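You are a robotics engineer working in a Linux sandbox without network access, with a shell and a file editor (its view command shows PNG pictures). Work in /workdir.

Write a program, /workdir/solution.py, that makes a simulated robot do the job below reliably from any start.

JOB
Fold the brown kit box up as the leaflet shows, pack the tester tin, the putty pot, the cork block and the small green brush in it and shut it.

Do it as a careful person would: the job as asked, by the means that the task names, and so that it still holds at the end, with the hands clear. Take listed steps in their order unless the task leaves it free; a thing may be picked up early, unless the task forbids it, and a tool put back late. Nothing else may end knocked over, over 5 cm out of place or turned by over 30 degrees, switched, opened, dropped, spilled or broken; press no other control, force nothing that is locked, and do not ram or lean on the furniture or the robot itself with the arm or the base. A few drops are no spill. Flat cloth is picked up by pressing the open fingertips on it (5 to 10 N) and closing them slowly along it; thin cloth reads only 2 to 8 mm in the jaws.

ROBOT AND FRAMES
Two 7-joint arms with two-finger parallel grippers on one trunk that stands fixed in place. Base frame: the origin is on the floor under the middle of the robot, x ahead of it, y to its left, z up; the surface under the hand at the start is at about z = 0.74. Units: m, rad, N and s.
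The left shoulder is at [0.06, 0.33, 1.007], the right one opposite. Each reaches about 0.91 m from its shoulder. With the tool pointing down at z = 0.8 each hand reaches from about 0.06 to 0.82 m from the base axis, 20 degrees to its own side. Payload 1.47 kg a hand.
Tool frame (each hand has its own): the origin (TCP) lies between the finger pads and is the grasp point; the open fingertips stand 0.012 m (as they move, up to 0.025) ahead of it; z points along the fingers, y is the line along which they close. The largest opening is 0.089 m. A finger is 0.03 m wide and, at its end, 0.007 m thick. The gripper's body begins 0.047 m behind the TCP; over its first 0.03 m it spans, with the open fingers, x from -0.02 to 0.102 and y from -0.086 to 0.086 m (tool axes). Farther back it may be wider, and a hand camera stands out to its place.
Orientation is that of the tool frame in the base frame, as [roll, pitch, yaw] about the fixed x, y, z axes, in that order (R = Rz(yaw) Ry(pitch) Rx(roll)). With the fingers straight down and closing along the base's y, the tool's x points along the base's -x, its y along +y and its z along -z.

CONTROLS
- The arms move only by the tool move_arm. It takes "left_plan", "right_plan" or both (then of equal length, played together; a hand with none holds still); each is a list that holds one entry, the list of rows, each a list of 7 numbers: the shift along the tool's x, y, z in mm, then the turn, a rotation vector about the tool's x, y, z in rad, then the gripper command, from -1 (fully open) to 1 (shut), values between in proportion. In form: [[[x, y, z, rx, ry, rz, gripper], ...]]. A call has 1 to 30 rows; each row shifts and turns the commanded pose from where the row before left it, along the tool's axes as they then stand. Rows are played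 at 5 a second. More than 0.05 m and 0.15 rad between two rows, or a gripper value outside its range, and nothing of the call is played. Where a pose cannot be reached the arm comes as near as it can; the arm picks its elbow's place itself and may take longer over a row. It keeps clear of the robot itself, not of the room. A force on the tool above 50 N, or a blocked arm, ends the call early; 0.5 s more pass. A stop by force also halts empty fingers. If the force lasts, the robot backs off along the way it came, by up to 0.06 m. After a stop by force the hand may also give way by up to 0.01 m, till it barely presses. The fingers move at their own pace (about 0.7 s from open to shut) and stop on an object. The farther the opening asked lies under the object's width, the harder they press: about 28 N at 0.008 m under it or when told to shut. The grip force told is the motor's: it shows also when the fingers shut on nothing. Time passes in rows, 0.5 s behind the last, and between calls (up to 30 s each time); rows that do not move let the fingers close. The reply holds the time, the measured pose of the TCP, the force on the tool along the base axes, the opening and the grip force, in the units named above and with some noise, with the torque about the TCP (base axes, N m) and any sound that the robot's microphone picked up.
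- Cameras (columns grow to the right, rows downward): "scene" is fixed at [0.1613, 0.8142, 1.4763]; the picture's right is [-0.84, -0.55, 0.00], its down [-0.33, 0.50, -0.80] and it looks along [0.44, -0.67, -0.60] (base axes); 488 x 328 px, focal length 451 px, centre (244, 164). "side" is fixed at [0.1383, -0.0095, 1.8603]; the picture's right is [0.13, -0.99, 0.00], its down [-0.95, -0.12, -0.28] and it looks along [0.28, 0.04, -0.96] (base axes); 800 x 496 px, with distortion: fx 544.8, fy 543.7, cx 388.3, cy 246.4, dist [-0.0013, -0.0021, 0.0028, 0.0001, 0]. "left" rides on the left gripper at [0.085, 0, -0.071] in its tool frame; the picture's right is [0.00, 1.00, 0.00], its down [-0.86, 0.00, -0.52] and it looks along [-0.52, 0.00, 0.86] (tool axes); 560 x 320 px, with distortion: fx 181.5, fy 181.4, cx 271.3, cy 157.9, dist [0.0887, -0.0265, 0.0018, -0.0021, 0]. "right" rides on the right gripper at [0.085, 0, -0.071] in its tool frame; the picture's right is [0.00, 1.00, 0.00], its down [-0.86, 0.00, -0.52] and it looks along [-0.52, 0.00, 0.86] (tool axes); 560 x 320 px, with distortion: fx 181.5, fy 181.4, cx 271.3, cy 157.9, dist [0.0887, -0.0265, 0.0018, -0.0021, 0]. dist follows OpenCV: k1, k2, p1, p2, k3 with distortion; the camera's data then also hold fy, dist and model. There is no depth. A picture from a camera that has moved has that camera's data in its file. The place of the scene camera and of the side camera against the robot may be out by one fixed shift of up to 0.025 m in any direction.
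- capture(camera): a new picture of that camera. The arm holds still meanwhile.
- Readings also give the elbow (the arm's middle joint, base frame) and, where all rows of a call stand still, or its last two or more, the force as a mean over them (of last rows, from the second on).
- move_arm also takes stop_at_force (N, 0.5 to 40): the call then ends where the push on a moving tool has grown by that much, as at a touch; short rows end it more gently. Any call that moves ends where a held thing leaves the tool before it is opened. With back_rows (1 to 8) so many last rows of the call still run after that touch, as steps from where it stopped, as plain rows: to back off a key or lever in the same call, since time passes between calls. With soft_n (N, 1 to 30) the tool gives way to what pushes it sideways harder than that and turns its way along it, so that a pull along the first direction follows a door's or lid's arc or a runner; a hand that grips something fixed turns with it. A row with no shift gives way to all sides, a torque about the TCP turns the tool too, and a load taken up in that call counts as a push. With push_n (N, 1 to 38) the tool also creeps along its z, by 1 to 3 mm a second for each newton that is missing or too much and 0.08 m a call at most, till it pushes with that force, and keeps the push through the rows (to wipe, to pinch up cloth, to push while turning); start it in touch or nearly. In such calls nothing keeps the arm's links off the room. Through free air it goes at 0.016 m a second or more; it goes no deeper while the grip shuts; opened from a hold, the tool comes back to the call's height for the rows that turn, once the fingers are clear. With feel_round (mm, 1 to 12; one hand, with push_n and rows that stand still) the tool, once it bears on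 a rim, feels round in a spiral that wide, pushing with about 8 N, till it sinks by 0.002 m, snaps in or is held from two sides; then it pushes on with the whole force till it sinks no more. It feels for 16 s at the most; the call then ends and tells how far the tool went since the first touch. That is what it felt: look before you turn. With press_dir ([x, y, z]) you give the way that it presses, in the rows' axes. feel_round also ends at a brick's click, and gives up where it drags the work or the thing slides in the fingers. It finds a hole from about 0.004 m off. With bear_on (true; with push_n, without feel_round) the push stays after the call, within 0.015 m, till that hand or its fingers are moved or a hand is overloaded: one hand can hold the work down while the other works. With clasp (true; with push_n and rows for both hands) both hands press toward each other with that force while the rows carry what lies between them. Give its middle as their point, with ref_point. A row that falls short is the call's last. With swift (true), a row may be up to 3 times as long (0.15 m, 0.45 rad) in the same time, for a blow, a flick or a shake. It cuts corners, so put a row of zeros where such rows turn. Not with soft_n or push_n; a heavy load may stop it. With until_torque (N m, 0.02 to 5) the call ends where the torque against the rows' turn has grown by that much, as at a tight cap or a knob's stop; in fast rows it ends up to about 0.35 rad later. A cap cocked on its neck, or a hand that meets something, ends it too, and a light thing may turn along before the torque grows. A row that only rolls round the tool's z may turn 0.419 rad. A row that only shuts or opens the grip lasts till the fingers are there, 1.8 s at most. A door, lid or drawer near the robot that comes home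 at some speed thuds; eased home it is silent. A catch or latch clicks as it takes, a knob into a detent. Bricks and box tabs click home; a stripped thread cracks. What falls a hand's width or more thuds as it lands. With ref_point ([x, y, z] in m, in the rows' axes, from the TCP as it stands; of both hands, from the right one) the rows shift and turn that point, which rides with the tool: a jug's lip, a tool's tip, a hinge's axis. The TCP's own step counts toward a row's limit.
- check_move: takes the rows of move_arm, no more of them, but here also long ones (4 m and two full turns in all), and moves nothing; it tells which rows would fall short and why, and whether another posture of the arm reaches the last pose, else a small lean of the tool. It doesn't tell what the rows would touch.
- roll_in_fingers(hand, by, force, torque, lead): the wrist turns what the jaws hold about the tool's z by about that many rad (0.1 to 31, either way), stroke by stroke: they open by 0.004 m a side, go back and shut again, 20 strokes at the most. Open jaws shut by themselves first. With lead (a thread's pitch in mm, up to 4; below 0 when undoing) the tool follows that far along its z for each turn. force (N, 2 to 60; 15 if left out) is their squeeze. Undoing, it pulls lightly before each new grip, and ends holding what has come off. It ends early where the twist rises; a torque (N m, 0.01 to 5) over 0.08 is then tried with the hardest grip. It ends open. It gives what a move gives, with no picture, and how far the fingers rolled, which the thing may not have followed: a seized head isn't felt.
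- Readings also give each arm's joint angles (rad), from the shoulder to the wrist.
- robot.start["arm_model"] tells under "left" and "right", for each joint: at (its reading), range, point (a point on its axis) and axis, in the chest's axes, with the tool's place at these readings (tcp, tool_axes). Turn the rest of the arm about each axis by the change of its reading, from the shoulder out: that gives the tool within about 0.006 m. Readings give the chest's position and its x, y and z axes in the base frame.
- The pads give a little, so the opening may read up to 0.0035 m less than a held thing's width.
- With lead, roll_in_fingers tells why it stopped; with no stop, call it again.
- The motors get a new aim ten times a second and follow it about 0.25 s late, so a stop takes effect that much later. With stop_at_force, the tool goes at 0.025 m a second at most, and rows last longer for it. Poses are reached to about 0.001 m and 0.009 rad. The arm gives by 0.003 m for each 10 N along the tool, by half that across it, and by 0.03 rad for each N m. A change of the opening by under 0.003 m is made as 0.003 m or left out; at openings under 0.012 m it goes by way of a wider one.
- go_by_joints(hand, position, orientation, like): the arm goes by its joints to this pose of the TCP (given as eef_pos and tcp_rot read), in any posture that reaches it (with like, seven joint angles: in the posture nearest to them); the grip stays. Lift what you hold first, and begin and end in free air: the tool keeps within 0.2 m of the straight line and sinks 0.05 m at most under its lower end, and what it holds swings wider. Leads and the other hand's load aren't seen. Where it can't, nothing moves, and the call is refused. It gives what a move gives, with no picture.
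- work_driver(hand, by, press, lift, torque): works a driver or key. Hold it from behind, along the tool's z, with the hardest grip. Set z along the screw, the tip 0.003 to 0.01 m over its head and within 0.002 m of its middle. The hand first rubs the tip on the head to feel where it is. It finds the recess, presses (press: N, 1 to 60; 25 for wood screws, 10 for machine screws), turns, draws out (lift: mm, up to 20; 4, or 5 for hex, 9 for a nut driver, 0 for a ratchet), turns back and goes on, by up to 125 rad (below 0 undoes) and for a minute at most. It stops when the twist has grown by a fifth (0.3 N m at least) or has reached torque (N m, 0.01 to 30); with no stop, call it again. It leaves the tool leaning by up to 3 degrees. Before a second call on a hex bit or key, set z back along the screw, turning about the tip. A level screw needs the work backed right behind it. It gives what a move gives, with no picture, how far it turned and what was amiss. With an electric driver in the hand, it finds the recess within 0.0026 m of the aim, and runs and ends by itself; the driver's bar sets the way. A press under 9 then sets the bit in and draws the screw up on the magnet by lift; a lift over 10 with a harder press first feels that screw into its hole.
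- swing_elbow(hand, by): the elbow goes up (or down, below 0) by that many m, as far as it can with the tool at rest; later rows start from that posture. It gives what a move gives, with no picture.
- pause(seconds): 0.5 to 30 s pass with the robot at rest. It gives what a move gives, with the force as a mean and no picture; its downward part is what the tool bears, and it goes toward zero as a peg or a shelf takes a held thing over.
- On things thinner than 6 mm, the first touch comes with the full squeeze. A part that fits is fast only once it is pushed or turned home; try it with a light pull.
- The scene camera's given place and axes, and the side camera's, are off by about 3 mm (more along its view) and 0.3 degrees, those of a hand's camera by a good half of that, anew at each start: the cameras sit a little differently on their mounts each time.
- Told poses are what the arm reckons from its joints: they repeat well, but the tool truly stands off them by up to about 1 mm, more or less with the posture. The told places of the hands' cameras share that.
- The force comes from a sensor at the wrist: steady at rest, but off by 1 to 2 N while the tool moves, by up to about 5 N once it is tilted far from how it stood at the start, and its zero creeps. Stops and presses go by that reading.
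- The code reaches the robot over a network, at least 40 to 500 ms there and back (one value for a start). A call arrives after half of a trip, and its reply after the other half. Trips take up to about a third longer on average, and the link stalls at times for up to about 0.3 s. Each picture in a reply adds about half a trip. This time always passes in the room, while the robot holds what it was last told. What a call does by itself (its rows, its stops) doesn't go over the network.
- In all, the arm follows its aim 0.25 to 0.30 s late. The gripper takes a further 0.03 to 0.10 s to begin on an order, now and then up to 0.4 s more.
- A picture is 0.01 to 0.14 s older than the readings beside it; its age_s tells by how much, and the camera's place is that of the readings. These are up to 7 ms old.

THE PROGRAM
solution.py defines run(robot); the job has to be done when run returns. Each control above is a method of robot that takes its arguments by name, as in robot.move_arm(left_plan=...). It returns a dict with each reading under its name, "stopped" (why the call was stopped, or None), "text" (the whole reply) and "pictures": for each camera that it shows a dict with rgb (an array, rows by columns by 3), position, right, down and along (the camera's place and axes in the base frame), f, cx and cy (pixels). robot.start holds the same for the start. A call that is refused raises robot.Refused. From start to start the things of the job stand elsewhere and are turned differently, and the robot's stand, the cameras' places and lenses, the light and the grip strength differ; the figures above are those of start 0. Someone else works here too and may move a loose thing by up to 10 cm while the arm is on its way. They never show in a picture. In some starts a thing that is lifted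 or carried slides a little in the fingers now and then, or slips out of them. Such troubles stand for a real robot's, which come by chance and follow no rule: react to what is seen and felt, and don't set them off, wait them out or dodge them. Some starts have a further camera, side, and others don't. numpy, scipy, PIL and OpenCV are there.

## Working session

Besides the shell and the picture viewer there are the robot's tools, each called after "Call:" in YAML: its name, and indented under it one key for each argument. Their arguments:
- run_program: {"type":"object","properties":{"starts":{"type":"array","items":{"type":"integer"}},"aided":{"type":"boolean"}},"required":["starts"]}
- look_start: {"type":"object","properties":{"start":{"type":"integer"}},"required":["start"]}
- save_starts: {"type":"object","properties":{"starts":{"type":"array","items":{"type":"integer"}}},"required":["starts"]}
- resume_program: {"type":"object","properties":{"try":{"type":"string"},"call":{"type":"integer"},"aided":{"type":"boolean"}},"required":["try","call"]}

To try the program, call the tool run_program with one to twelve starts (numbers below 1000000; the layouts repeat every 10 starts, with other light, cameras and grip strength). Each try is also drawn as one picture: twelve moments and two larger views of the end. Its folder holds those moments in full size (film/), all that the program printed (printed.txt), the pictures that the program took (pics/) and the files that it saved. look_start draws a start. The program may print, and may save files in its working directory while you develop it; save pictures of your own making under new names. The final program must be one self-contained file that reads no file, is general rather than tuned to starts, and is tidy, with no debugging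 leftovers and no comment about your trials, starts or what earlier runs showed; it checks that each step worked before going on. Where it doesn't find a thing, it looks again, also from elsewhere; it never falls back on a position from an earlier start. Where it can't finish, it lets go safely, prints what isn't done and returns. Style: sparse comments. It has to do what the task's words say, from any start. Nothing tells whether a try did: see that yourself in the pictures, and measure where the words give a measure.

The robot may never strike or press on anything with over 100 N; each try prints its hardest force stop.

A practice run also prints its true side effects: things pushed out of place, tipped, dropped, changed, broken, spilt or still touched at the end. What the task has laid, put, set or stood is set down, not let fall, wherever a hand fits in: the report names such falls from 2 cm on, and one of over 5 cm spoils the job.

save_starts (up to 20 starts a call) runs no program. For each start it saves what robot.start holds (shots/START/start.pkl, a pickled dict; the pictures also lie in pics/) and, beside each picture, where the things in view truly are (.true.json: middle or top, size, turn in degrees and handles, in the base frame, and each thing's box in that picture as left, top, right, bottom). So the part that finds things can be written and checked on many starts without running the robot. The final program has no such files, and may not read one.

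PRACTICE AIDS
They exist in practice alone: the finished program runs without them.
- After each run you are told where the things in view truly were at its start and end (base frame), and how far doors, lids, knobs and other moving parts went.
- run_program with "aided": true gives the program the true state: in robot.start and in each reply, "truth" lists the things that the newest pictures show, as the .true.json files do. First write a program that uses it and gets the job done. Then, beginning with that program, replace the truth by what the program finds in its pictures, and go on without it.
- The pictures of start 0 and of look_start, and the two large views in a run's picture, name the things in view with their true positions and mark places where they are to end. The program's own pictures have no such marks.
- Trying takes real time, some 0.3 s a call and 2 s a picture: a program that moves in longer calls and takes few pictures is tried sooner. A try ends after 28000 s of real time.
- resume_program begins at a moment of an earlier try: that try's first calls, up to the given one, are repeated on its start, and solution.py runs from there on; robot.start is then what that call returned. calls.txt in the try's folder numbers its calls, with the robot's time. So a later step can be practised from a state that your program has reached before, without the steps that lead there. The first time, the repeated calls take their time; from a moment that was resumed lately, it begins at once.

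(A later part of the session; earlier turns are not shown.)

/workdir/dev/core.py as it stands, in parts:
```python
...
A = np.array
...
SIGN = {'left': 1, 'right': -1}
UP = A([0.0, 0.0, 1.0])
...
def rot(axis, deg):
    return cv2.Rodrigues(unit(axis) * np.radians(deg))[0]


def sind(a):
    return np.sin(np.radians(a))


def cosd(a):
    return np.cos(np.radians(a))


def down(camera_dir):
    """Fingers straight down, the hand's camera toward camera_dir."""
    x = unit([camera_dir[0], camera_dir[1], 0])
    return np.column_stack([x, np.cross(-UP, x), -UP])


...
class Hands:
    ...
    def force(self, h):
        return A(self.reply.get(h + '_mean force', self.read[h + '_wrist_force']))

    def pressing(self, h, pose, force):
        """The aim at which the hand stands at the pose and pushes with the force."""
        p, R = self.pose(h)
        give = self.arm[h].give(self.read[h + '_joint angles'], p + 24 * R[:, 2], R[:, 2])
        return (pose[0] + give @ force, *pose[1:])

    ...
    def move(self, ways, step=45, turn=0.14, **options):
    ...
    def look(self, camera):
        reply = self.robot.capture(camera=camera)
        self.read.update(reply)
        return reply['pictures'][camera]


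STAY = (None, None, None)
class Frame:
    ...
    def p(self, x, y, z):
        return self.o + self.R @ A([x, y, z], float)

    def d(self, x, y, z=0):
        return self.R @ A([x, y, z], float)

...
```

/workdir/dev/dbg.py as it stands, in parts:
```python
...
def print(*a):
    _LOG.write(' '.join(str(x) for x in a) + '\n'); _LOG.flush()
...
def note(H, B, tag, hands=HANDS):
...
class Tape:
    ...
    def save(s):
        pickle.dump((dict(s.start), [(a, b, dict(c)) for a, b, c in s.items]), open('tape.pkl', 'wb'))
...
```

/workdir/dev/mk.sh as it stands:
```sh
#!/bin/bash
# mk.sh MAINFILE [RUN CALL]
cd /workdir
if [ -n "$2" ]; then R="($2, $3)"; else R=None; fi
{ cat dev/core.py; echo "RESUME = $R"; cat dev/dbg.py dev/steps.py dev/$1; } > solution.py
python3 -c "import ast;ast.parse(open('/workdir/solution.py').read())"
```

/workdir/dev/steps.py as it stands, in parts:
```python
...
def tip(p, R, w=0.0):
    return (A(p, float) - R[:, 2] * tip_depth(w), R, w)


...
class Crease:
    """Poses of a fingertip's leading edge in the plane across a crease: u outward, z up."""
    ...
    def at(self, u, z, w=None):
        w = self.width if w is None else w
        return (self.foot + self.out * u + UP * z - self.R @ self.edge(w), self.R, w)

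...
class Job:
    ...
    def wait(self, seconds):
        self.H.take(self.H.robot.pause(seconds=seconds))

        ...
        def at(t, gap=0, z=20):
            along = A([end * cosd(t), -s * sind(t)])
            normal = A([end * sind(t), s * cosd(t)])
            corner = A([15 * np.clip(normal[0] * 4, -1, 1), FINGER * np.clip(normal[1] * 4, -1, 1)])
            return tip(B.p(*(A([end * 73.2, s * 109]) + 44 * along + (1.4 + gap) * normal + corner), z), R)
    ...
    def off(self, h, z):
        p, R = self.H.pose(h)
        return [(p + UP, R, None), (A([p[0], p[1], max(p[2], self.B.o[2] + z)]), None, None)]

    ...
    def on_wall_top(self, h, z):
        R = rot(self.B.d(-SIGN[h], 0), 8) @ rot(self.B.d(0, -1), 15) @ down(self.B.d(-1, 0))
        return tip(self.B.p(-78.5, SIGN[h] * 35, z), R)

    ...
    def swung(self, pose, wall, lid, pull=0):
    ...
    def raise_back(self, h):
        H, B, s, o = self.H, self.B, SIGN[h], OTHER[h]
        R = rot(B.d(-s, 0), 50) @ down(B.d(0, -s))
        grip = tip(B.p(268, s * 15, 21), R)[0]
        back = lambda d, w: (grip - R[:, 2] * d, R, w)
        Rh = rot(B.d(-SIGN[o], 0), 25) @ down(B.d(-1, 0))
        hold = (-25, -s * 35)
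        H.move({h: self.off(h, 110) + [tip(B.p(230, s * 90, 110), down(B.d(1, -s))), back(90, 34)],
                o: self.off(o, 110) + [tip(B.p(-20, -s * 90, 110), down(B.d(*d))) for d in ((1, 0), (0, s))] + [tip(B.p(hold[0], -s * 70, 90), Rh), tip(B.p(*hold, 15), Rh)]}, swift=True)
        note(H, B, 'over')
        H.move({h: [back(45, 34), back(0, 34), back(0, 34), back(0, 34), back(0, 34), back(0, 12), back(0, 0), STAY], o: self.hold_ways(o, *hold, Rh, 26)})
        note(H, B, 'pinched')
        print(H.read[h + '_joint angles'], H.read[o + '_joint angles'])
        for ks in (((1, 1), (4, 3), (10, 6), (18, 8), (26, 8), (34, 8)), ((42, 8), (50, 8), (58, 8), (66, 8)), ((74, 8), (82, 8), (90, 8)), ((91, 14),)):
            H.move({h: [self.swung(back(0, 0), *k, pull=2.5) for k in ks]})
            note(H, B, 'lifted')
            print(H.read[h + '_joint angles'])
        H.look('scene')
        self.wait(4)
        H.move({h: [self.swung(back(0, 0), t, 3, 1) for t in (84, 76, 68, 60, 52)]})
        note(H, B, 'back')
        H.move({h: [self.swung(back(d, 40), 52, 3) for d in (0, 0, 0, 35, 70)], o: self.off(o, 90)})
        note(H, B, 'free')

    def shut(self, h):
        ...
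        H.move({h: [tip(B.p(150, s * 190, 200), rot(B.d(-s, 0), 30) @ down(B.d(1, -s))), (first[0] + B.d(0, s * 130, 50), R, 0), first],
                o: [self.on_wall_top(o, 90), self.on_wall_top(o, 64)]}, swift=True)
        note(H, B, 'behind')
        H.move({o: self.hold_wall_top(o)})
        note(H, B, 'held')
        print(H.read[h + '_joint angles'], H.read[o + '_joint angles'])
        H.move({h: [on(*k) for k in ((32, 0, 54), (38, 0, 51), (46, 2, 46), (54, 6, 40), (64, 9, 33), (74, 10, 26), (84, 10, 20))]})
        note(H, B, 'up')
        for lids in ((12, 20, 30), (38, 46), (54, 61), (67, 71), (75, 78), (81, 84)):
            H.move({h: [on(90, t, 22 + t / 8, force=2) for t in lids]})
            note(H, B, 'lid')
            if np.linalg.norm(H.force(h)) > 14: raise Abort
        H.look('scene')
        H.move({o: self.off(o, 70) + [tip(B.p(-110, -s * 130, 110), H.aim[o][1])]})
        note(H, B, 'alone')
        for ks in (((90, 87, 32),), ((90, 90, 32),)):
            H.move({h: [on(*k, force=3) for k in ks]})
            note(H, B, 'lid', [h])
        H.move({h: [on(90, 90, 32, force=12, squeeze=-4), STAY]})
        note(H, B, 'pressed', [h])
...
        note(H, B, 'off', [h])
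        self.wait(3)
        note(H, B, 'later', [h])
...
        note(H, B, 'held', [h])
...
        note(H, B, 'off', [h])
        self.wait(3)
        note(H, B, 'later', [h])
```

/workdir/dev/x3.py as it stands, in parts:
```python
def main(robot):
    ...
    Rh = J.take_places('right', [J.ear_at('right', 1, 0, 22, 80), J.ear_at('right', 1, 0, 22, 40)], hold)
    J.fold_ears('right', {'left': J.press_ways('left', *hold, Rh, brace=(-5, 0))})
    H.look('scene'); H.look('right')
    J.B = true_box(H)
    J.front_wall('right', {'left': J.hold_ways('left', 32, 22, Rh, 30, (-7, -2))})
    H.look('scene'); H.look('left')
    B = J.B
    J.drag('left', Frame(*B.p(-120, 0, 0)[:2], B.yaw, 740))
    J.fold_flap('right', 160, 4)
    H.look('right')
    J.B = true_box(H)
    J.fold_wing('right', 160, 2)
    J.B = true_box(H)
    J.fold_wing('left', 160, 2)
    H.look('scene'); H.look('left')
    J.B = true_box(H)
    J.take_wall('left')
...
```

```bash
cd /workdir && sed -n '/^#65 /,$p' runs/039*/log.txt | cut -c1-230
```

```text
#65 133.6 again     r[ 197.6 -118.3   34.3] F[-0.7 -4.8  2.5] w0 rw=74 box[-1.  1.  2.] 0 t0
#66 135.7 over      l[191.3  22.9   2.8] F[-2.6  6.9 29.4] w0 r[197.3 -73.2  14.8] F[ 0.1 -1.3  3.2] w0 rw=158 box[-1.  1.  2.] 0 t0
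#68 140.0 free      r[ 196.6 -116.1   56. ] F[-0.2 -0.3  0.1] w0 rw=89 box[-1.  1.  2.] 0 t0
#70 144.0 edge      l[195.5 151.   -0.6] F[-1.8  9.4  3.7] w0 r[192.2 -22.6   3. ] F[-1.3 -4.9 30.4] w0 box[-1. -0.  2.] 0 t0
edge 1.518256167241958 -0.6368752776672864
#71 146.3 bend      l[195.6 139.6  27.6] F[-1.1  8.2  1.8] w0 r[192.2 -22.6   3. ] F[-1.1 -4.9 30.3] w0 lw=43 box[-1. -0.  2.] 0 t0
#72 149.0 again     l[197.  122.7  33.9] F[-1.   4.8  2.6] w0 lw=74 box[-1. -0.  2.] 0 t0
#73 150.9 over      l[197.6  78.1  14.9] F[1.1 0.8 3.1] w0 r[192.3 -22.7   3. ] F[-1.6 -4.8 30.7] w0 lw=157 box[-1. -0.  2.] 0 t0
#75 155.4 free      l[197.  120.8  55.8] F[-0.   0.1  0. ] w0 lw=89 box[-1. -0.  2.] 0 t0
#79 160.2 astride   l[-72.9  56.6  25.1] F[-0.1  0.1  0. ] w30 r[193.3 -21.8  87.9] F[-0.7 -0.4  0.7] w0 box[-1. -0.  2.] 0 t0
[373. -34. 740.] -4.0
#81 164.0 dragged   l[-74.3  56.2  24.6] F[-0.1  0.2  0.1] w30 r[101.6 -28.4  87.9] F[-0.6 -0.3  0.5] w0 iw=92 wt=88 box[-1. -1.  2.] 0 t0
#82 170.1 over      l[-25.   34.6  15.7] F[0.6 0.6 2.5] w0 r[268.3 -83.9  78.8] F[-1.  -0.4  1.5] w34 box[0. 0. 1.] 0 t0
#83 173.2 pinched   l[-25.7  35.    3.5] F[-0.8  3.2 29.9] w0 r[267.9 -14.4  21.4] F[-1.5  0.3  2.3] w3 flap=90 box[-0.  4.  1.] -1 t0
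[0.208, 1.03, -0.119, 1.213, 1.173, 1.066, -2.044] [-0.555, 0.826, 1.052, 2.281, -0.84, 0.368, -2.147]
#84 176.5 lifted    l[-25.6  34.7   3.5] F[-0.4  3.  29.6] w0 r[210.  -14.2 138.1] F[-4.3  1.9 -1.4] w3 bw=31 lid=11 box[-0.  4.  1.] -1 t0
[-0.773, 1.016, 1.244, 2.108, 0.276, -0.145, -2.258]
#85 178.0 lifted    l[-25.5  34.1   3.1] F[ 0.6  1.4 29. ] w0 r[118.  -14.7 188.6] F[-2.8  3.3 -2.8] w3 bw=64 lid=9 box[-0.  3.  2.] -1 t0
[-0.918, 1.272, 1.333, 2.546, -0.141, -0.78, -2.569]
#86 179.3 lifted    l[-25.3  32.9   3.8] F[ 1.8 -2.2 27.6] w0 r[ 39.  -15.1 190.2] F[-0.6  4.2 -2.5] w3 bw=88 lbe=90 lid=8 box[-0.  2.  2.] -1 t0
[-0.782, 1.372, 1.033, 2.66, -0.677, -1.194, -2.749]
#87 180.2 lifted    l[-27.   31.8   4.2] F[-1.6 -3.  28.5] w0 r[ 26.2 -17.  187.8] F[6.8 1.9 3.7] w3 lw=86 lid=11 flap=95 box[-3.  1.  3.] -3 t1
[-0.728, 1.424, 0.948, 2.627, -0.826, -1.285, -2.841]
#90 187.2 back      l[-24.8  33.4   3.5] F[ 0.4 -0.2 27.9] w0 r[171.6 -14.  169.4] F[-4.3 -2.6 -0.4] w3 bw=52 lbe=86 lid=2 flap=90 box[1. 4. 1.] 0 t0
#91 189.8 free      l[-24.1  33.6  67.9] F[0.2 0.3 0.3] w0 r[136.5 -67.  194.3] F[-1.9 -0.2  2.8] w40 bw=40 box[-0.  5.  1.] -1 t0
#93 192.8 behind    l[-78.   35.8  63.7] F[ 0.  -0.2  0.3] w0 r[262.8 -38.5  49.9] F[-0.5  0.1  0.3] w0 box[-1. -0.  1.] 1 t0
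#94 194.1 held      l[-77.2  35.7  50.7] F[-2.2  4.7 29. ] w0 r[262.7 -38.9  49.2] F[ 0.1 -0.8  0.9] w0 box[-1. -0.  1.] 0 t0
[-0.068, 0.963, 0.504, 1.211, -0.099, 0.925, 0.36] [-0.449, 0.258, 1.14, 2.506, -0.934, 0.326, -1.702]
#95 196.2 up        l[-77.1  35.7  50.7] F[-1.6  4.  28.4] w0 r[ 89.6 -39.9 174.4] F[-0.1 -0.6  0.3] w0 bw=87 lbe=89 lid=6 flap=94 box[-1. -0.  2.] 0 t0
#96 197.6 lid       l[-77.1  35.6  50.8] F[-2.   4.4 29.3] w0 r[ 33.  -38.8 153.2] F[ 0.8 -0.2  2.1] w0 bw=90 lid=29 rbe=90 box[-1. -0.  2.] 0 t0
#97 198.7 lid       l[-77.1  35.6  50.8] F[-2.4  4.6 29.4] w0 r[  8.3 -39.5 131.6] F[ 1.3 -0.4  0.8] w0 lid=46 box[-1. -0.  2.] 0 t0
#98 200.6 lid       l[-77.1  35.6  50.8] F[-1.9  4.1 28.5] w0 r[ -8.3 -40.1 106.4] F[0.1 0.2 2. ] w0 lid=61 box[-1. -0.  1.] 0 t0
#99 201.7 lid       l[-77.4  35.6  50.7] F[-2.6  4.2 29.2] w0 r[-15.1 -40.5  87.2] F[ 0.3 -0.8  2.4] w0 lid=72 flap=107 box[-1. -0.  1.] 0 t0
#100 202.8 lid       l[-77.5  35.5  50.7] F[-2.6  4.2 29. ] w0 r[-18.3 -40.5  74.5] F[ 0.5 -0.7  2.7] w0 lid=78 flap=110 box[-1. -0.  1.] 0 t0
#101 203.9 lid       l[-78.3  35.5  50.8] F[-3.6  4.3 29.8] w0 r[-17.5 -40.4  64.9] F[ 2.2 -1.6  6.9] w0 lid=84 flap=114 box[-1. -0.  1.] 0 t0
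#103 206.9 alone     l[-110.1  128.5  109.2] F[ 0.  -0.1  0.1] w0 r[-19.6 -40.3  62. ] F[-0.6  0.   1.4] w0 flap=94 box[ 0. -1.  1.] -2 t0
#104 207.8 lid       r[-20.3 -41.   56.1] F[-0.5 -0.   1.7] w0 lw=88 lid=88 box[ 0. -1.  1.] -2 t0
#105 208.7 lid       r[-20.1 -41.1  50.6] F[-0.9 -0.9  3.2] w0 lid=91 box[ 0. -1.  1.] -2 t0
#106 209.8 pressed   r[-21.9 -41.   48.2] F[ 3.  -0.   8.9] w0 box[-1. -1.  1.] -2 t0
#108 215.9 off       r[-21.4 -41.6  96.2] F[-0.6 -0.5  0.8] w0 bw=85 lid=74 box[-2. -2.  1.] -2 t0
#109 220.6 later     r[-21.  -41.6  96.1] F[-0.3 -0.5  0.9] w0 box[-2. -2.  1.] -2 t0
```

```bash
cd /workdir && python3 - <<'E'
s=open('/workdir/dev/steps.py').read()
i=s.index("        note(H, B, 'pressed', [h])")
s=s[:i]+'''        note(H, B, 'pressed', [h])
        R = H.aim[h][1]
        H.move({h: [H.pressing(h, tip(B.p(x, s * 30, 50), R), -UP * f - B.d(2, 0)) for x, f in ((-24, 3), (-35, 2), (-48, 2), (-52, 5), (-52, 15), (-52, 30), (-52, 30))]})
        note(H, B, 'hard', [h])
        H.move({h: [H.pressing(h, tip(B.p(-52, s * 30, 50), R), -UP * f) for f in (15, 5)]})
        H.move({h: [tip(B.p(-52, s * 30, z), R) for z in (55, 65, 80, 100, 130, 150)]})
        note(H, B, 'off', [h])
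        self.wait(3)
        note(H, B, 'later', [h])
        H.move({h: [tip(B.p(-20, s * 30, 150), R)] + [tip(B.p(-20, s * 30, z), R) for z in (125, 110, 95, 80, 65, 55, 48)]})
        note(H, B, 'again', [h])
        self.wait(30)
        note(H, B, 'held', [h])
        H.move({h: [tip(B.p(-20, s * 30, z), R) for z in (55, 65, 80, 100, 130, 150)]})
        note(H, B, 'off', [h])
        self.wait(3)
        note(H, B, 'later', [h])
'''
open('/workdir/dev/steps.py','w').write(s)
E
dev/mk.sh x3.py 39 106
```

```text
(no output)
```

Call:
resume_program:
  try: "039_start0"
  call: 106
  aided: true

```text
start 0: the program ran to its end; ended at 221 s after 6 calls; force stops 1, the hardest at 70 N; side effects: none; picture: runs/040_start0/film.png
truly, at the start (base frame, m): brown kit box middle [0.499, -0.045, 0.741], turned -94.0 degrees; tester tin middle [0.402, 0.176, 0.751], turned 90.0 degrees; brown kit box inside top [0.5, -0.045, 0.743], turned -94.0 degrees; putty pot middle [0.344, -0.274, 0.751], turned 96.0 degrees; cork block middle [0.491, 0.198, 0.75], turned 76.0 degrees; small green brush middle [0.494, -0.371, 0.748], turned -67.0 degrees; brown kit box right side middle [0.489, -0.176, 0.741], turned to 0.0 degrees (shut 90.0, open 0.0); brown kit box right front ear middle [0.387, -0.168, 0.741], turned to -0.0 degrees (shut 90.0, open 0.0); brown kit box right back ear middle [0.589, -0.183, 0.741], turned to 0.0 degrees (shut 90.0, open 0.0); brown kit box left front ear middle [0.406, 0.093, 0.741], turned to -0.0 degrees (shut 90.0, open 0.0); brown kit box right lid wing middle [0.69, -0.18, 0.741], turned to 0.0 degrees (shut 90.0, open 0.0); brown kit box front wall middle [0.398, -0.038, 0.741], turned to -0.0 degrees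 (shut 90.0, open 0.0); brown kit box back wall middle [0.6, -0.053, 0.741], turned to -0.0 degrees (shut 90.0, open 0.0); brown kit box wall top middle [0.37, -0.036, 0.741], turned to -0.0 degrees (shut 90.0, open 0.0); brown kit box left side middle [0.508, 0.086, 0.741], turned to 0.0 degrees (shut 90.0, open 0.0); brown kit box inner wall middle [0.343, -0.034, 0.741], turned to -0.0 degrees (shut 90.0, open 0.0)
truly, at the end (base frame, m): brown kit box middle [0.494, -0.027, 0.741], turned -96.0 degrees; tester tin middle [0.402, 0.176, 0.751], turned 90.0 degrees; brown kit box inside top [0.496, -0.027, 0.743], turned -96.0 degrees; putty pot middle [0.344, -0.274, 0.751], turned 96.0 degrees; cork block middle [0.491, 0.198, 0.75], turned 76.0 degrees; small green brush middle [0.494, -0.371, 0.748], turned -67.0 degrees; brown kit box lid flap middle [0.548, -0.033, 0.912], turned to 92.9 degrees (shut 90.0, open 0.0); brown kit box wall top middle [0.421, -0.019, 0.791], turned to 87.4 degrees (shut 90.0, open 0.0); brown kit box right lid wing middle [0.554, -0.136, 0.847], turned to 89.0 degrees (shut 90.0, open 0.0); brown kit box inner wall middle [0.425, -0.019, 0.767], turned to 91.8 degrees (shut 90.0, open 0.0); brown kit box lid middle [0.584, -0.037, 0.849], turned to 53.8 degrees (shut 90.0, open 0.0); brown kit box front wall middle [0.418, -0.018, 0.766], turned to 89.4 degrees (shut 90.0, open 0.0); brown kit box right side middle [0.482, -0.132, 0.766], turned to 90.5 degrees (shut 90.0, open 0.0); brown kit box left side middle [0.506, 0.079, 0.766], turned to 90.5 degrees (shut 90.0, open 0.0); brown kit box right back ear middle [0.559, -0.113, 0.766], turned to 87.4 degrees (shut 90.0, open 0.0); brown kit box left lid wing middle [0.577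, 0.067, 0.847], turned to 88.6 degrees (shut 90.0, open 0.0)
truly, parts that move: brown kit box right side turns from 90 (shut) to 0 (open) degrees: 0 at the start, 0 to 90.5 on the way, 90.5 at the end; brown kit box right front ear turns from 90 (shut) to 0 (open) degrees: -0 at the start, -0 to -0 on the way, -0 at the end; brown kit box right back ear turns from 90 (shut) to 0 (open) degrees: 0 at the start, 0 to 90.1 on the way, 87.4 at the end; brown kit box left front ear turns from 90 (shut) to 0 (open) degrees: -0 at the start, -0 to -0 on the way, -0 at the end; brown kit box right lid wing turns from 90 (shut) to 0 (open) degrees: 0 at the start, 0 to 158.5 on the way, 89 at the end; brown kit box front wall turns from 90 (shut) to 0 (open) degrees: -0 at the start, -0 to 90.5 on the way, 89.4 at the end; brown kit box back wall turns from 90 (shut) to 0 (open) degrees: -0 at the start, -0.1 to 90.5 on the way, 50 at the end; brown kit box wall top turns from 90 (shut) to 0 (open) degrees: -0 at the start, -0 to 88.5 on the way, 87.4 at the end
```

```bash
cd /workdir && sed -n '/^#105 /,$p' runs/040*/log.txt | cut -c1-230
```

```text
#105 208.7 lid       r[-20.1 -41.1  50.6] F[-0.9 -0.9  3.2] w0 lid=91 box[ 0. -1.  1.] -2 t0
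#106 209.8 pressed   r[-21.9 -41.   48.2] F[ 3.  -0.   8.9] w0 box[-1. -1.  1.] -2 t0
#107 212.3 hard      r[-49.9 -30.4  47.5] F[ 2.1 -2.6 30.3] w0 box[-28.   9.   1.] -3 t0
#109 215.4 off       r[-50.9 -29.9 150.3] F[-1.  -0.3  1.2] w0 bw=78 lid=59 box[-30.   8.   1.] -4 t0
#110 219.0 later     r[-50.8 -30.  149.9] F[-1.   0.1  1.7] w0 box[-30.   8.   1.] -3 t0
stopped: stopped in row 4 (right hand): the force on the tool passed its limit at 70 N (the readings are from after the stop); th
abort
```

```bash
cd /workdir && python3 - <<'E'
s=open('/workdir/dev/steps.py').read()
s=s.replace("""        grip = tip(B.p(268, s * 15, 21), R)[0]
        back = lambda d, w: (grip - R[:, 2] * d, R, w)
""","""        back = lambda d, w, z=21: tip(B.p(268, s * 15, z) - R[:, 2] * d, R, w)
""")
s=s.replace("back(90, 34)],","back(90, 74, 16)],")
s=s.replace("[back(45, 34), back(0, 34), back(0, 34), back(0, 34), back(0, 34), back(0, 12), back(0, 0), STAY]",
 "[back(d, 74, 16) for d in (45, 0, 0, 0, 0)] + [back(0, 55, 19), back(0, 35), back(0, 15), back(0, 0), STAY]")
s=s.replace("for ks in (((1, 1), (4, 3), (10, 6), (18, 8), (26, 8), (34, 8)), ((42, 8), (50, 8), (58, 8), (66, 8)), ((74, 8), (82, 8), (90, 8)), ((91, 14),)):",
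 "for ks in (((1, 1), (4, 3), (10, 6), (18, 8), (26, 8), (34, 8), (42, 8), (50, 8), (58, 8), (66, 8), (74, 8), (82, 8), (90, 8)),):")
s=s.replace("""        H.look('scene')
        self.wait(4)
        H.move({h: [self.swung(back(0, 0), t, 3, 1)""","""        self.wait(2)
        H.move({h: [self.swung(back(0, 0), t, 3, 1)""")
s=s.replace("[self.swung(back(d, 40), 52, 3) for d in (0, 0, 0, 35, 70)]","[self.swung(back(d, 74), 50, 0) for d in (0, 0, 0, 0, 35, 70)]")
s=s.replace("rot(self.B.d(0, -1), 15) @ down(self.B.d(-1, 0))\n        return tip(self.B.p(-78.5, SIGN[h] * 35, z), R)",
 "rot(self.B.d(0, -1), 25) @ down(self.B.d(-1, 0))\n        return tip(self.B.p(-84, SIGN[h] * 25, z - 2.8), R)")
s=s.replace("R = rot(self.B.d(-SIGN[h], 0), 8) @","R = rot(self.B.d(-SIGN[h], 0), 15) @")
i=s.index("        for lids in ((12, 20, 30)")
s=s[:i]+'''        for lids in ((12, 20, 30, 38), (46, 52, 58)):
            H.move({h: [on(90, t, 22 + t / 3, force=2) for t in lids]})
            note(H, B, 'lid')
            if np.linalg.norm(H.force(h)) > 14: raise Abort
        e = lambda t: A([cosd(t), sind(t)])
        P = Crease(B.p(76.5, -s * 15, 0), B.d(-1, 0), H.aim[o][1])

        def on_flap(total, flap, force=0, gap=0):
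            n = e(total + flap + 90)
            p = A([0, 50.4]) + 143 * e(total) + 25 * e(total + flap) - (3 + gap) * n
            return H.pressing(o, P.at(-p[0], p[1]), B.d(force * n[0], 0, force * n[1]))
        H.move({o: self.off(o, 55) + [P.at(185, 75), P.at(185, 125), P.at(170, 145), on_flap(148, 53, gap=18)]})
        note(H, B, 'above')
        H.move({o: [on_flap(148, 53, gap=5), on_flap(151, 56, 1), on_flap(153, 60, 2)]})
        note(H, B, 'taken')
        print(H.read[h + '_joint angles'], H.read[o + '_joint angles'])
        K = Crease(B.p(77.9, s * 10, 0), B.d(1, 0), R)
        H.move({h: [K.at(-70, 135), K.at(-20, 120), K.at(22, 85), K.at(22, 25), K.at(8, 20), K.at(0, 20)]})
        note(H, B, 'backed')
        for ks in (((154, 72, 3.5), (156, 85, 5)), ((158, 96, 6), (160, 104, 6.5)), ((164, 102, 6), (167.5, 100, 6))):
            H.move({o: [on_flap(*k) for k in ks], h: [H.pressing(h, K.at(0, 20), B.d(-k[2], 0)) for k in ks]})
            note(H, B, 'tuck')
        H.look('scene')
        H.move({o: [P.at(143, 57), P.at(150, 60), P.at(160, 70), P.at(155, 100), P.at(115, 100)], h: [K.at(-1, 20), K.at(0, 20)]})
        note(H, B, 'tucked')
        H.move({o: [P.at(105, z) for z in (80, 70, 62)] + [H.pressing(o, P.at(105, 64), -UP * f) for f in (6, 12)]})
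        note(H, B, 'pressed')
        self.wait(3)
        H.move({o: self.off(o, 75) + self.off(o, 130)[1:]})
        note(H, B, 'off')
        H.move({h: [K.at(4, 20), K.at(15, 25), K.at(25, 100)]})
        note(H, B, 'off')
        self.wait(10)
        note(H, B, 'later', [h])
'''
open('/workdir/dev/steps.py','w').write(s)
E
sed -i "s/J.fold_flap('right', 160, 4)/J.fold_flap('right', 106, 0)/" dev/x3.py; dev/mk.sh x3.py 29 57
```

```text
(no output)
```

Call:
resume_program:
  try: "029_start0"
  call: 57
  aided: true

```text
start 0: the program ran to its end; ended at 225 s after 50 calls; force stops 0; side effects: none; picture: runs/041_start0/film.png
truly, at the start (base frame, m): brown kit box middle [0.499, -0.045, 0.741], turned -94.0 degrees; tester tin middle [0.402, 0.176, 0.751], turned 90.0 degrees; brown kit box inside top [0.5, -0.045, 0.743], turned -94.0 degrees; putty pot middle [0.344, -0.274, 0.751], turned 96.0 degrees; cork block middle [0.491, 0.198, 0.75], turned 76.0 degrees; small green brush middle [0.494, -0.371, 0.748], turned -67.0 degrees; brown kit box right side middle [0.489, -0.176, 0.741], turned to 0.0 degrees (shut 90.0, open 0.0); brown kit box right front ear middle [0.387, -0.168, 0.741], turned to -0.0 degrees (shut 90.0, open 0.0); brown kit box right back ear middle [0.589, -0.183, 0.741], turned to 0.0 degrees (shut 90.0, open 0.0); brown kit box left front ear middle [0.406, 0.093, 0.741], turned to -0.0 degrees (shut 90.0, open 0.0); brown kit box right lid wing middle [0.69, -0.18, 0.741], turned to 0.0 degrees (shut 90.0, open 0.0); brown kit box front wall middle [0.398, -0.038, 0.741], turned to -0.0 degrees (shut 90.0, open 0.0); brown kit box back wall middle [0.6, -0.053, 0.741], turned to -0.0 degrees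 (shut 90.0, open 0.0); brown kit box wall top middle [0.37, -0.036, 0.741], turned to -0.0 degrees (shut 90.0, open 0.0); brown kit box left side middle [0.508, 0.086, 0.741], turned to 0.0 degrees (shut 90.0, open 0.0); brown kit box inner wall middle [0.343, -0.034, 0.741], turned to -0.0 degrees (shut 90.0, open 0.0)
truly, at the end (base frame, m): brown kit box middle [0.458, -0.028, 0.741], turned -94.0 degrees; tester tin middle [0.402, 0.176, 0.751], turned 90.0 degrees; brown kit box inside top [0.46, -0.028, 0.743], turned -94.0 degrees; putty pot middle [0.344, -0.274, 0.751], turned 96.0 degrees; cork block middle [0.491, 0.198, 0.75], turned 76.0 degrees; small green brush middle [0.494, -0.371, 0.748], turned -67.0 degrees; brown kit box wall top middle [0.385, -0.023, 0.791], turned to 87.5 degrees (shut 90.0, open 0.0); brown kit box lid middle [0.465, -0.029, 0.787], turned to 95.1 degrees (shut 90.0, open 0.0); brown kit box inner wall middle [0.388, -0.023, 0.767], turned to 91.7 degrees (shut 90.0, open 0.0); brown kit box back wall middle [0.535, -0.034, 0.766], turned to 87.6 degrees (shut 90.0, open 0.0); brown kit box front wall middle [0.381, -0.022, 0.766], turned to 89.4 degrees (shut 90.0, open 0.0); brown kit box lid flap middle [0.393, -0.023, 0.764], turned to 84.6 degrees (shut 90.0, open 0.0); brown kit box right back ear middle [0.526, -0.112, 0.766], turned to 89.5 degrees (shut 90.0, open 0.0); brown kit box left lid wing middle [0.47, 0.074, 0.768], turned to 88.9 degrees (shut 90.0, open 0.0); brown kit box left side middle [0.466, 0.078, 0.766], turned to 91.1 degrees (shut 90.0, open 0.0); brown kit box left back ear middle [0.537, 0.045, 0.765], turned to 89.5 degrees (shut 90.0, open 0.0)
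truly, parts that move: brown kit box right side turns from 90 (shut) to 0 (open) degrees: 0 at the start, 0 to 89.4 on the way, 89.1 at the end; brown kit box right front ear turns from 90 (shut) to 0 (open) degrees: -0 at the start, -0 to -0 on the way, -0 at the end; brown kit box right back ear turns from 90 (shut) to 0 (open) degrees: 0 at the start, 0 to 90.3 on the way, 89.5 at the end; brown kit box left front ear turns from 90 (shut) to 0 (open) degrees: -0 at the start, -0 to 90.1 on the way, 89.6 at the end; brown kit box right lid wing turns from 90 (shut) to 0 (open) degrees: 0 at the start, 0 to 160.7 on the way, 89.3 at the end; brown kit box front wall turns from 90 (shut) to 0 (open) degrees: -0 at the start, -0 to 90.5 on the way, 89.4 at the end; brown kit box back wall turns from 90 (shut) to 0 (open) degrees: -0 at the start, -0.2 to 90.5 on the way, 87.6 at the end; brown kit box wall top turns from 90 (shut) to 0 (open) degrees: -0 at the start, -0 to 89.9 on the way, 87.5 at the end
```

```bash
cd /workdir && sed -n '/^#57 /,$p' runs/041*/log.txt | cut -c1-230
```

```text
#57 115.1 again     r[287.  -12.   34.1] F[ 4.7 -1.   4.2] w0 flap=73 box[0. 0. 2.] 0 t0
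#58 116.4 over      l[180.   22.4   4.1] F[-9.9  1.1 34.9] w0 r[266.1 -11.8  33.9] F[ 3.  -0.3  2.6] w0 flap=105 box[0. 0. 2.] 0 t0
#59 118.7 free      r[308.3 -12.1  44.8] F[-0.2 -0.1  0.3] w0 flap=52 box[0. 0. 2.] 0 t0
#62 123.2 edge      l[191.2  22.5   2.7] F[-1.   5.9 28.1] w0 r[ 196.4 -147.    -0.1] F[-0.5 -4.6  3.1] w0 box[-1.  1.  2.] 0 t0
edge -2.4831029118640657 -0.1252948087559389
#63 125.5 bend      l[191.2  22.5   2.7] F[-1.1  6.  28.1] w0 r[ 196.5 -134.6   28.1] F[-0.4 -8.3  2.1] w0 rw=44 box[-1.  1.  2.] 0 t0
#64 128.2 again     r[ 197.5 -117.9   34.3] F[-2.9 -5.5  5. ] w0 rw=74 box[-1.  1.  2.] 0 t0
#65 130.1 over      l[191.2  22.6   2.7] F[-1.1  5.8 28.3] w0 r[197.  -73.   13.7] F[ 1.2 -1.1  3.3] w0 rw=160 box[-1.  1.  2.] 0 t0
#67 134.6 free      r[ 197.2 -115.5   54.9] F[ 0.  -0.1  0.1] w0 rw=90 box[-1.  1.  2.] 0 t0
#69 138.6 edge      l[195.9 150.8  -0.6] F[-1.9  9.4  3.7] w0 r[191.7 -21.4   2.8] F[-1.7 -4.9 30.3] w0 box[-1. -0.  2.] 0 t0
edge 1.2957736461145544 -0.6484068496836244
#70 140.8 bend      l[195.9 139.   28.1] F[0.1 8.  1.7] w0 r[191.7 -21.4   2.8] F[-1.9 -4.6 30.4] w0 lw=44 box[-1. -0.  2.] 0 t0
#71 143.6 again     l[196.9 122.4  34.1] F[-0.6  4.7  3. ] w0 lw=75 box[-1. -0.  2.] 0 t0
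#72 145.5 over      l[197.4  78.   14.1] F[1.  1.5 2.9] w0 r[191.7 -21.4   2.8] F[-1.9 -4.8 30.7] w0 lw=159 box[-1. -0.  2.] 0 t0
#74 150.7 free      l[198.  121.2  55.6] F[-0.1  0.2 -0.1] w0 lw=89 box[-1. -0.  2.] 0 t0
#78 155.3 astride   l[-72.6  55.7  24.7] F[-0.   0.3  0.2] w30 r[192.4 -20.7  87.2] F[-0.7 -0.3  0.7] w0 box[0. 0. 2.] 0 t0
[373. -34. 740.] -4.0
#80 159.9 dragged   l[-73.6  54.9  24.7] F[-0.1  0.2  0.3] w30 r[101.  -27.   88.1] F[-0.6 -0.2  0.8] w0 iw=92 wt=88 box[-1. -1.  2.] 0 t0
#81 165.8 over      l[-24.8  34.7  16.5] F[0.  1.  4.6] w0 r[267.1 -84.4  74.4] F[-1.1 -0.2  1.7] w74 box[0. 0. 1.] 0 t0
#82 169.8 pinched   l[-23.5  34.3  10.8] F[-1.  -1.4 41.8] w0 r[268.1 -16.3  22.4] F[ 2.1 -1.   2.4] w3 ls=92 flap=90 box[0. 0. 2.] 0 t0
[0.213, 1.031, -0.133, 1.21, 1.182, 1.079, -2.051] [-0.342, 0.585, 0.901, 2.313, -0.37, 0.293, -2.438]
#83 174.7 lifted    l[-23.4  34.3  10.8] F[-1.2 -0.9 42.1] w0 r[ 36.5 -15.1 191.5] F[-1.4  1.6 -0.3] w3 bw=88 lbe=90 lid=9 box[-2. -1.  3.] -1 t1
[-0.656, 1.192, 0.937, 2.639, -0.686, -1.311, -2.564]
#85 179.3 back      l[-23.   34.8  10.7] F[-1.2 -0.4 41.7] w0 r[171.8 -15.  170.3] F[-1.3 -2.4  4.2] w3 bw=50 lid=4 box[-1. -1.  3.] 0 t1
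#86 181.2 free      l[-23.5  34.8  67.4] F[-0.   0.2  0.3] w0 r[148.7 -68.  189.5] F[-1.7 -0.4  2.4] w74 bw=38 lbe=87 flap=52 box[-2.  2.  1.] 0 t0
#88 184.4 behind    l[-84.1  25.   62.2] F[-0.1 -0.2  1. ] w0 r[261.2 -40.2  48.8] F[-0.6  0.1  0.4] w0 box[-6.  2.  1.] 2 t0
#89 185.8 held      l[-82.3  24.2  50.3] F[-4.   3.4 32. ] w0 r[261.9 -40.2  49.2] F[-0.5 -0.4  0.3] w0 box[-5.  2.  1.] 2 t0
[-0.106, 0.983, 0.571, 1.211, -0.166, 0.935, 0.377] [-1.299, -0.223, 2.089, 2.705, -0.333, -0.204, -1.95]
#90 188.7 up        l[-82.2  24.2  50.3] F[-4.5  3.4 33. ] w0 r[ 89.6 -40.4 174.6] F[-0.1 -0.5  0.3] w0 lid=6 box[-5.  2.  2.] 2 t0
#91 190.3 lid       l[-82.2  24.1  50.3] F[-4.6  3.7 33.3] w0 r[ 24.6 -39.8 136.8] F[ 0.7 -0.4  2. ] w0 lid=37 rbe=90 box[-5.  2.  1.] 2 t0
#92 191.7 lid       l[-82.2  24.1  50.3] F[-4.5  3.4 33.2] w0 r[  3.8 -40.  105.4] F[-0.2 -0.6  2.2] w0 lid=58 box[-5.  2.  1.] 2 t0
#93 194.0 above     l[-89.6  12.8 131.5] F[ 0.2 -0.5  0.7] w0 r[  4.5 -40.1 105.2] F[-0.3 -0.2  2.3] w0 bw=90 box[-5.  1.  1.] 2 t0
#94 195.3 taken     l[-86.5  13.9  97.2] F[-0.3  0.1  2. ] w0 r[  4.6 -40.2 104.8] F[-0.6 -0.3  0.6] w0 lid=64 flap=57 box[-1.  2.  1.] 1 t0
[-0.41, 0.096, 0.878, 2.342, 0.407, 0.599, 0.209] [-0.262, -0.101, 1.054, 2.653, -0.541, 0.052, -1.805]
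#95 198.0 backed    l[-86.6  13.4  97.3] F[ 0.  -0.2  1.7] w0 r[ 94.3 -10.9  19.5] F[-0.4 -0.2  0.2] w0 lbe=90 box[-0.  1.  1.] 1 t0
#96 199.1 tuck      l[-81.6  13.9  81. ] F[-3.2  0.6  2.5] w0 r[ 92.2 -10.7  19.8] F[ 3.1 -1.6  1.2] w0 lid=66 flap=85 box[-1.  1.  1.] 1 t0
#97 200.3 tuck      l[-75.9  13.7  69.1] F[-5.1  0.2  2.7] w0 r[ 92.4 -10.6  19.8] F[ 4.5 -1.4  1.9] w0 lid=70 flap=105 box[-1.  1.  1.] 1 t0
#98 201.4 tuck      l[-79.1  13.3  51.3] F[-3.9  0.2  3.1] w0 r[ 92.2 -10.6  19.8] F[ 4.3 -1.4  1.9] w0 lid=78 flap=103 box[-1.  1.  1.] 1 t0
#100 204.5 tucked    l[-51.9  13.7  93.9] F[-0.1 -0.3  0.8] w0 r[ 92.8 -10.2  19.9] F[-0.5 -0.3  0.5] w0 bw=86 lid=79 flap=92 box[-4.  2.  1.] 1 t0
#101 206.2 pressed   l[-43.5  16.1  52.2] F[ 1.4 -0.8  3.1] w0 r[ 92.1 -10.   20.1] F[-0.3 -0.5  0.5] w0 bw=88 lid=94 flap=85 box[-3.  3.  1.] 0 t0
#103 212.2 off       l[-44.   16.  109.4] F[-0.1 -0.3  0.9] w0 r[92.3 -9.9 20.1] F[-0.5 -0.6  0.5] w0 box[-4.  5.  1.] 0 t0
#104 213.9 off       l[-44.1  16.2 109.3] F[ 0.1 -0.3  0.9] w0 r[117.9 -10.4 100.2] F[-0.7 -0.4  0.3] w0 box[-4.  5.  1.] 0 t0
#105 224.5 later     r[117.6 -10.2  99.8] F[-0.3 -0.5  0.4] w0 box[-4.  5.  1.] 0 t0
```

```bash
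cd /workdir && nproc && free -g | head -2 && cat dev/vis.py && cat dev/mont.py && ls shots/3 shots/3/pics && python3 - <<'E'
from PIL import Image
W=Image.new('RGB',(488*4,328*3))
for i in range(10):
    W.paste(Image.open(f'/workdir/shots/{i+10 if i%2 else i}/pics/000_scene.png'),((i%4)*488,(i//4)*328))
W.save('/workdir/tmp/m.png')
E
```

```text
2
               total        used        free      shared  buff/cache   available
Mem:               3           0           3           0           0           3
import numpy as np, cv2, json
A=np.array
def load(path):
    c=json.load(open(path+'.json'))
    c={k:(A(v) if isinstance(v,list) else v) for k,v in c.items()}
    c['rgb']=cv2.imread(path+'.png')[...,::-1].copy()
    return c
def project(c,P):
    d=A(P,float)-c['position']
    z=d@c['along']; z=np.where(z>1e-3,z,1e-3)
    x=d@c['right']/z; y=d@c['down']/z
    if 'dist' in c:
        k1,k2,p1,p2,k3=c['dist']
        r2=x*x+y*y
        bad=r2>3.2
        k=1+k1*r2+k2*r2**2+k3*r2**3
        x,y=x*k+2*p1*x*y+p2*(r2+2*x*x), y*k+p1*(r2+2*y*y)+2*p2*x*y
        x=np.where(bad,1e3,x)
    return np.stack([c['f']*x+c['cx'], c.get('fy',c['f'])*y+c['cy']],-1)
def rect(c,o,ang,xr,yr,res,z):
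    X=A([np.cos(ang),np.sin(ang),0]);Y=A([-np.sin(ang),np.cos(ang),0])
    xs=np.arange(xr[1],xr[0],-res); ys=np.arange(yr[1],yr[0],-res)
    P=A([o[0],o[1],z])+xs[:,None,None]*X+ys[None,:,None]*Y
    uv=project(c,P).astype(np.float32)
    return cv2.remap(c['rgb'],uv[...,0],uv[...,1],cv2.INTER_CUBIC)
def grid(im,xr,yr,res,st=0.02):
    im=im.copy()
    for x in np.arange(np.ceil(xr[0]/st)*st,xr[1],st):
        r=int(round((xr[1]-x)/res)); im[r:r+1,::4]=(0,255,255); cv2.putText(im,'%d'%round(x*1000),(2,r-2),0,.4,(255,255,0),1)
    for y in np.arange(np.ceil(yr[0]/st)*st,yr[1],st):
        r=int(round((yr[1]-y)/res)); im[::4,r:r+1]=(0,255,255); cv2.putText(im,'%d'%round(y*1000),(r+2,12),0,.4,(255,255,0),1)
    return im
import sys, glob, cv2, numpy as np, os
# mont.py RUN [filter] [cols] [width] [from] [to]
run=sorted(glob.glob('/workdir/runs/%03d_*'%int(sys.argv[1])))[0]
flt=sys.argv[2] if len(sys.argv)>2 else ''
cols=int(sys.argv[3]) if len(sys.argv)>3 else 3
W=int(sys.argv[4]) if len(sys.argv)>4 else 560
fs=[f for f in sorted(glob.glob(run+'/pics/*.png'),key=lambda f:int(os.path.basename(f).split('_')[0])) if any(k in os.path.basename(f) for k in flt.split(',')) and not os.path.basename(f).startswith('000')]
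a=int(sys.argv[5]) if len(sys.argv)>5 else 0
b=int(sys.argv[6]) if len(sys.argv)>6 else None
fs=fs[a:b]
H=int(W*0.6)
ims=[]
for f in fs:
    im=cv2.imread(f); k=min(W/im.shape[1],H/im.shape[0])
    im=(255*(im/255.)**0.75).astype(np.uint8)
    im=cv2.resize(im,None,fx=k,fy=k,interpolation=cv2.INTER_CUBIC)
    c=np.zeros((H,W,3),np.uint8); c[:im.shape[0],:im.shape[1]]=im[:H,:W]
    cv2.putText(c,os.path.basename(f)[:-4],(4,16),0,.55,(0,255,255),2); ims.append(c)
while len(ims)%cols: ims.append(ims[0]*0)
cv2.imwrite('/workdir/tmp/m.png',np.vstack([np.hstack(ims[i:i+cols]) for i in range(0,len(ims),cols)]))
print(len(fs))
shots/3:
pics
start.pkl

shots/3/pics:
000_left.json
000_left.png
000_left.true.json
000_right.json
000_right.png
000_right.true.json
000_scene.json
000_scene.png
000_scene.true.json
000_side.json
000_side.png
000_side.true.json
```

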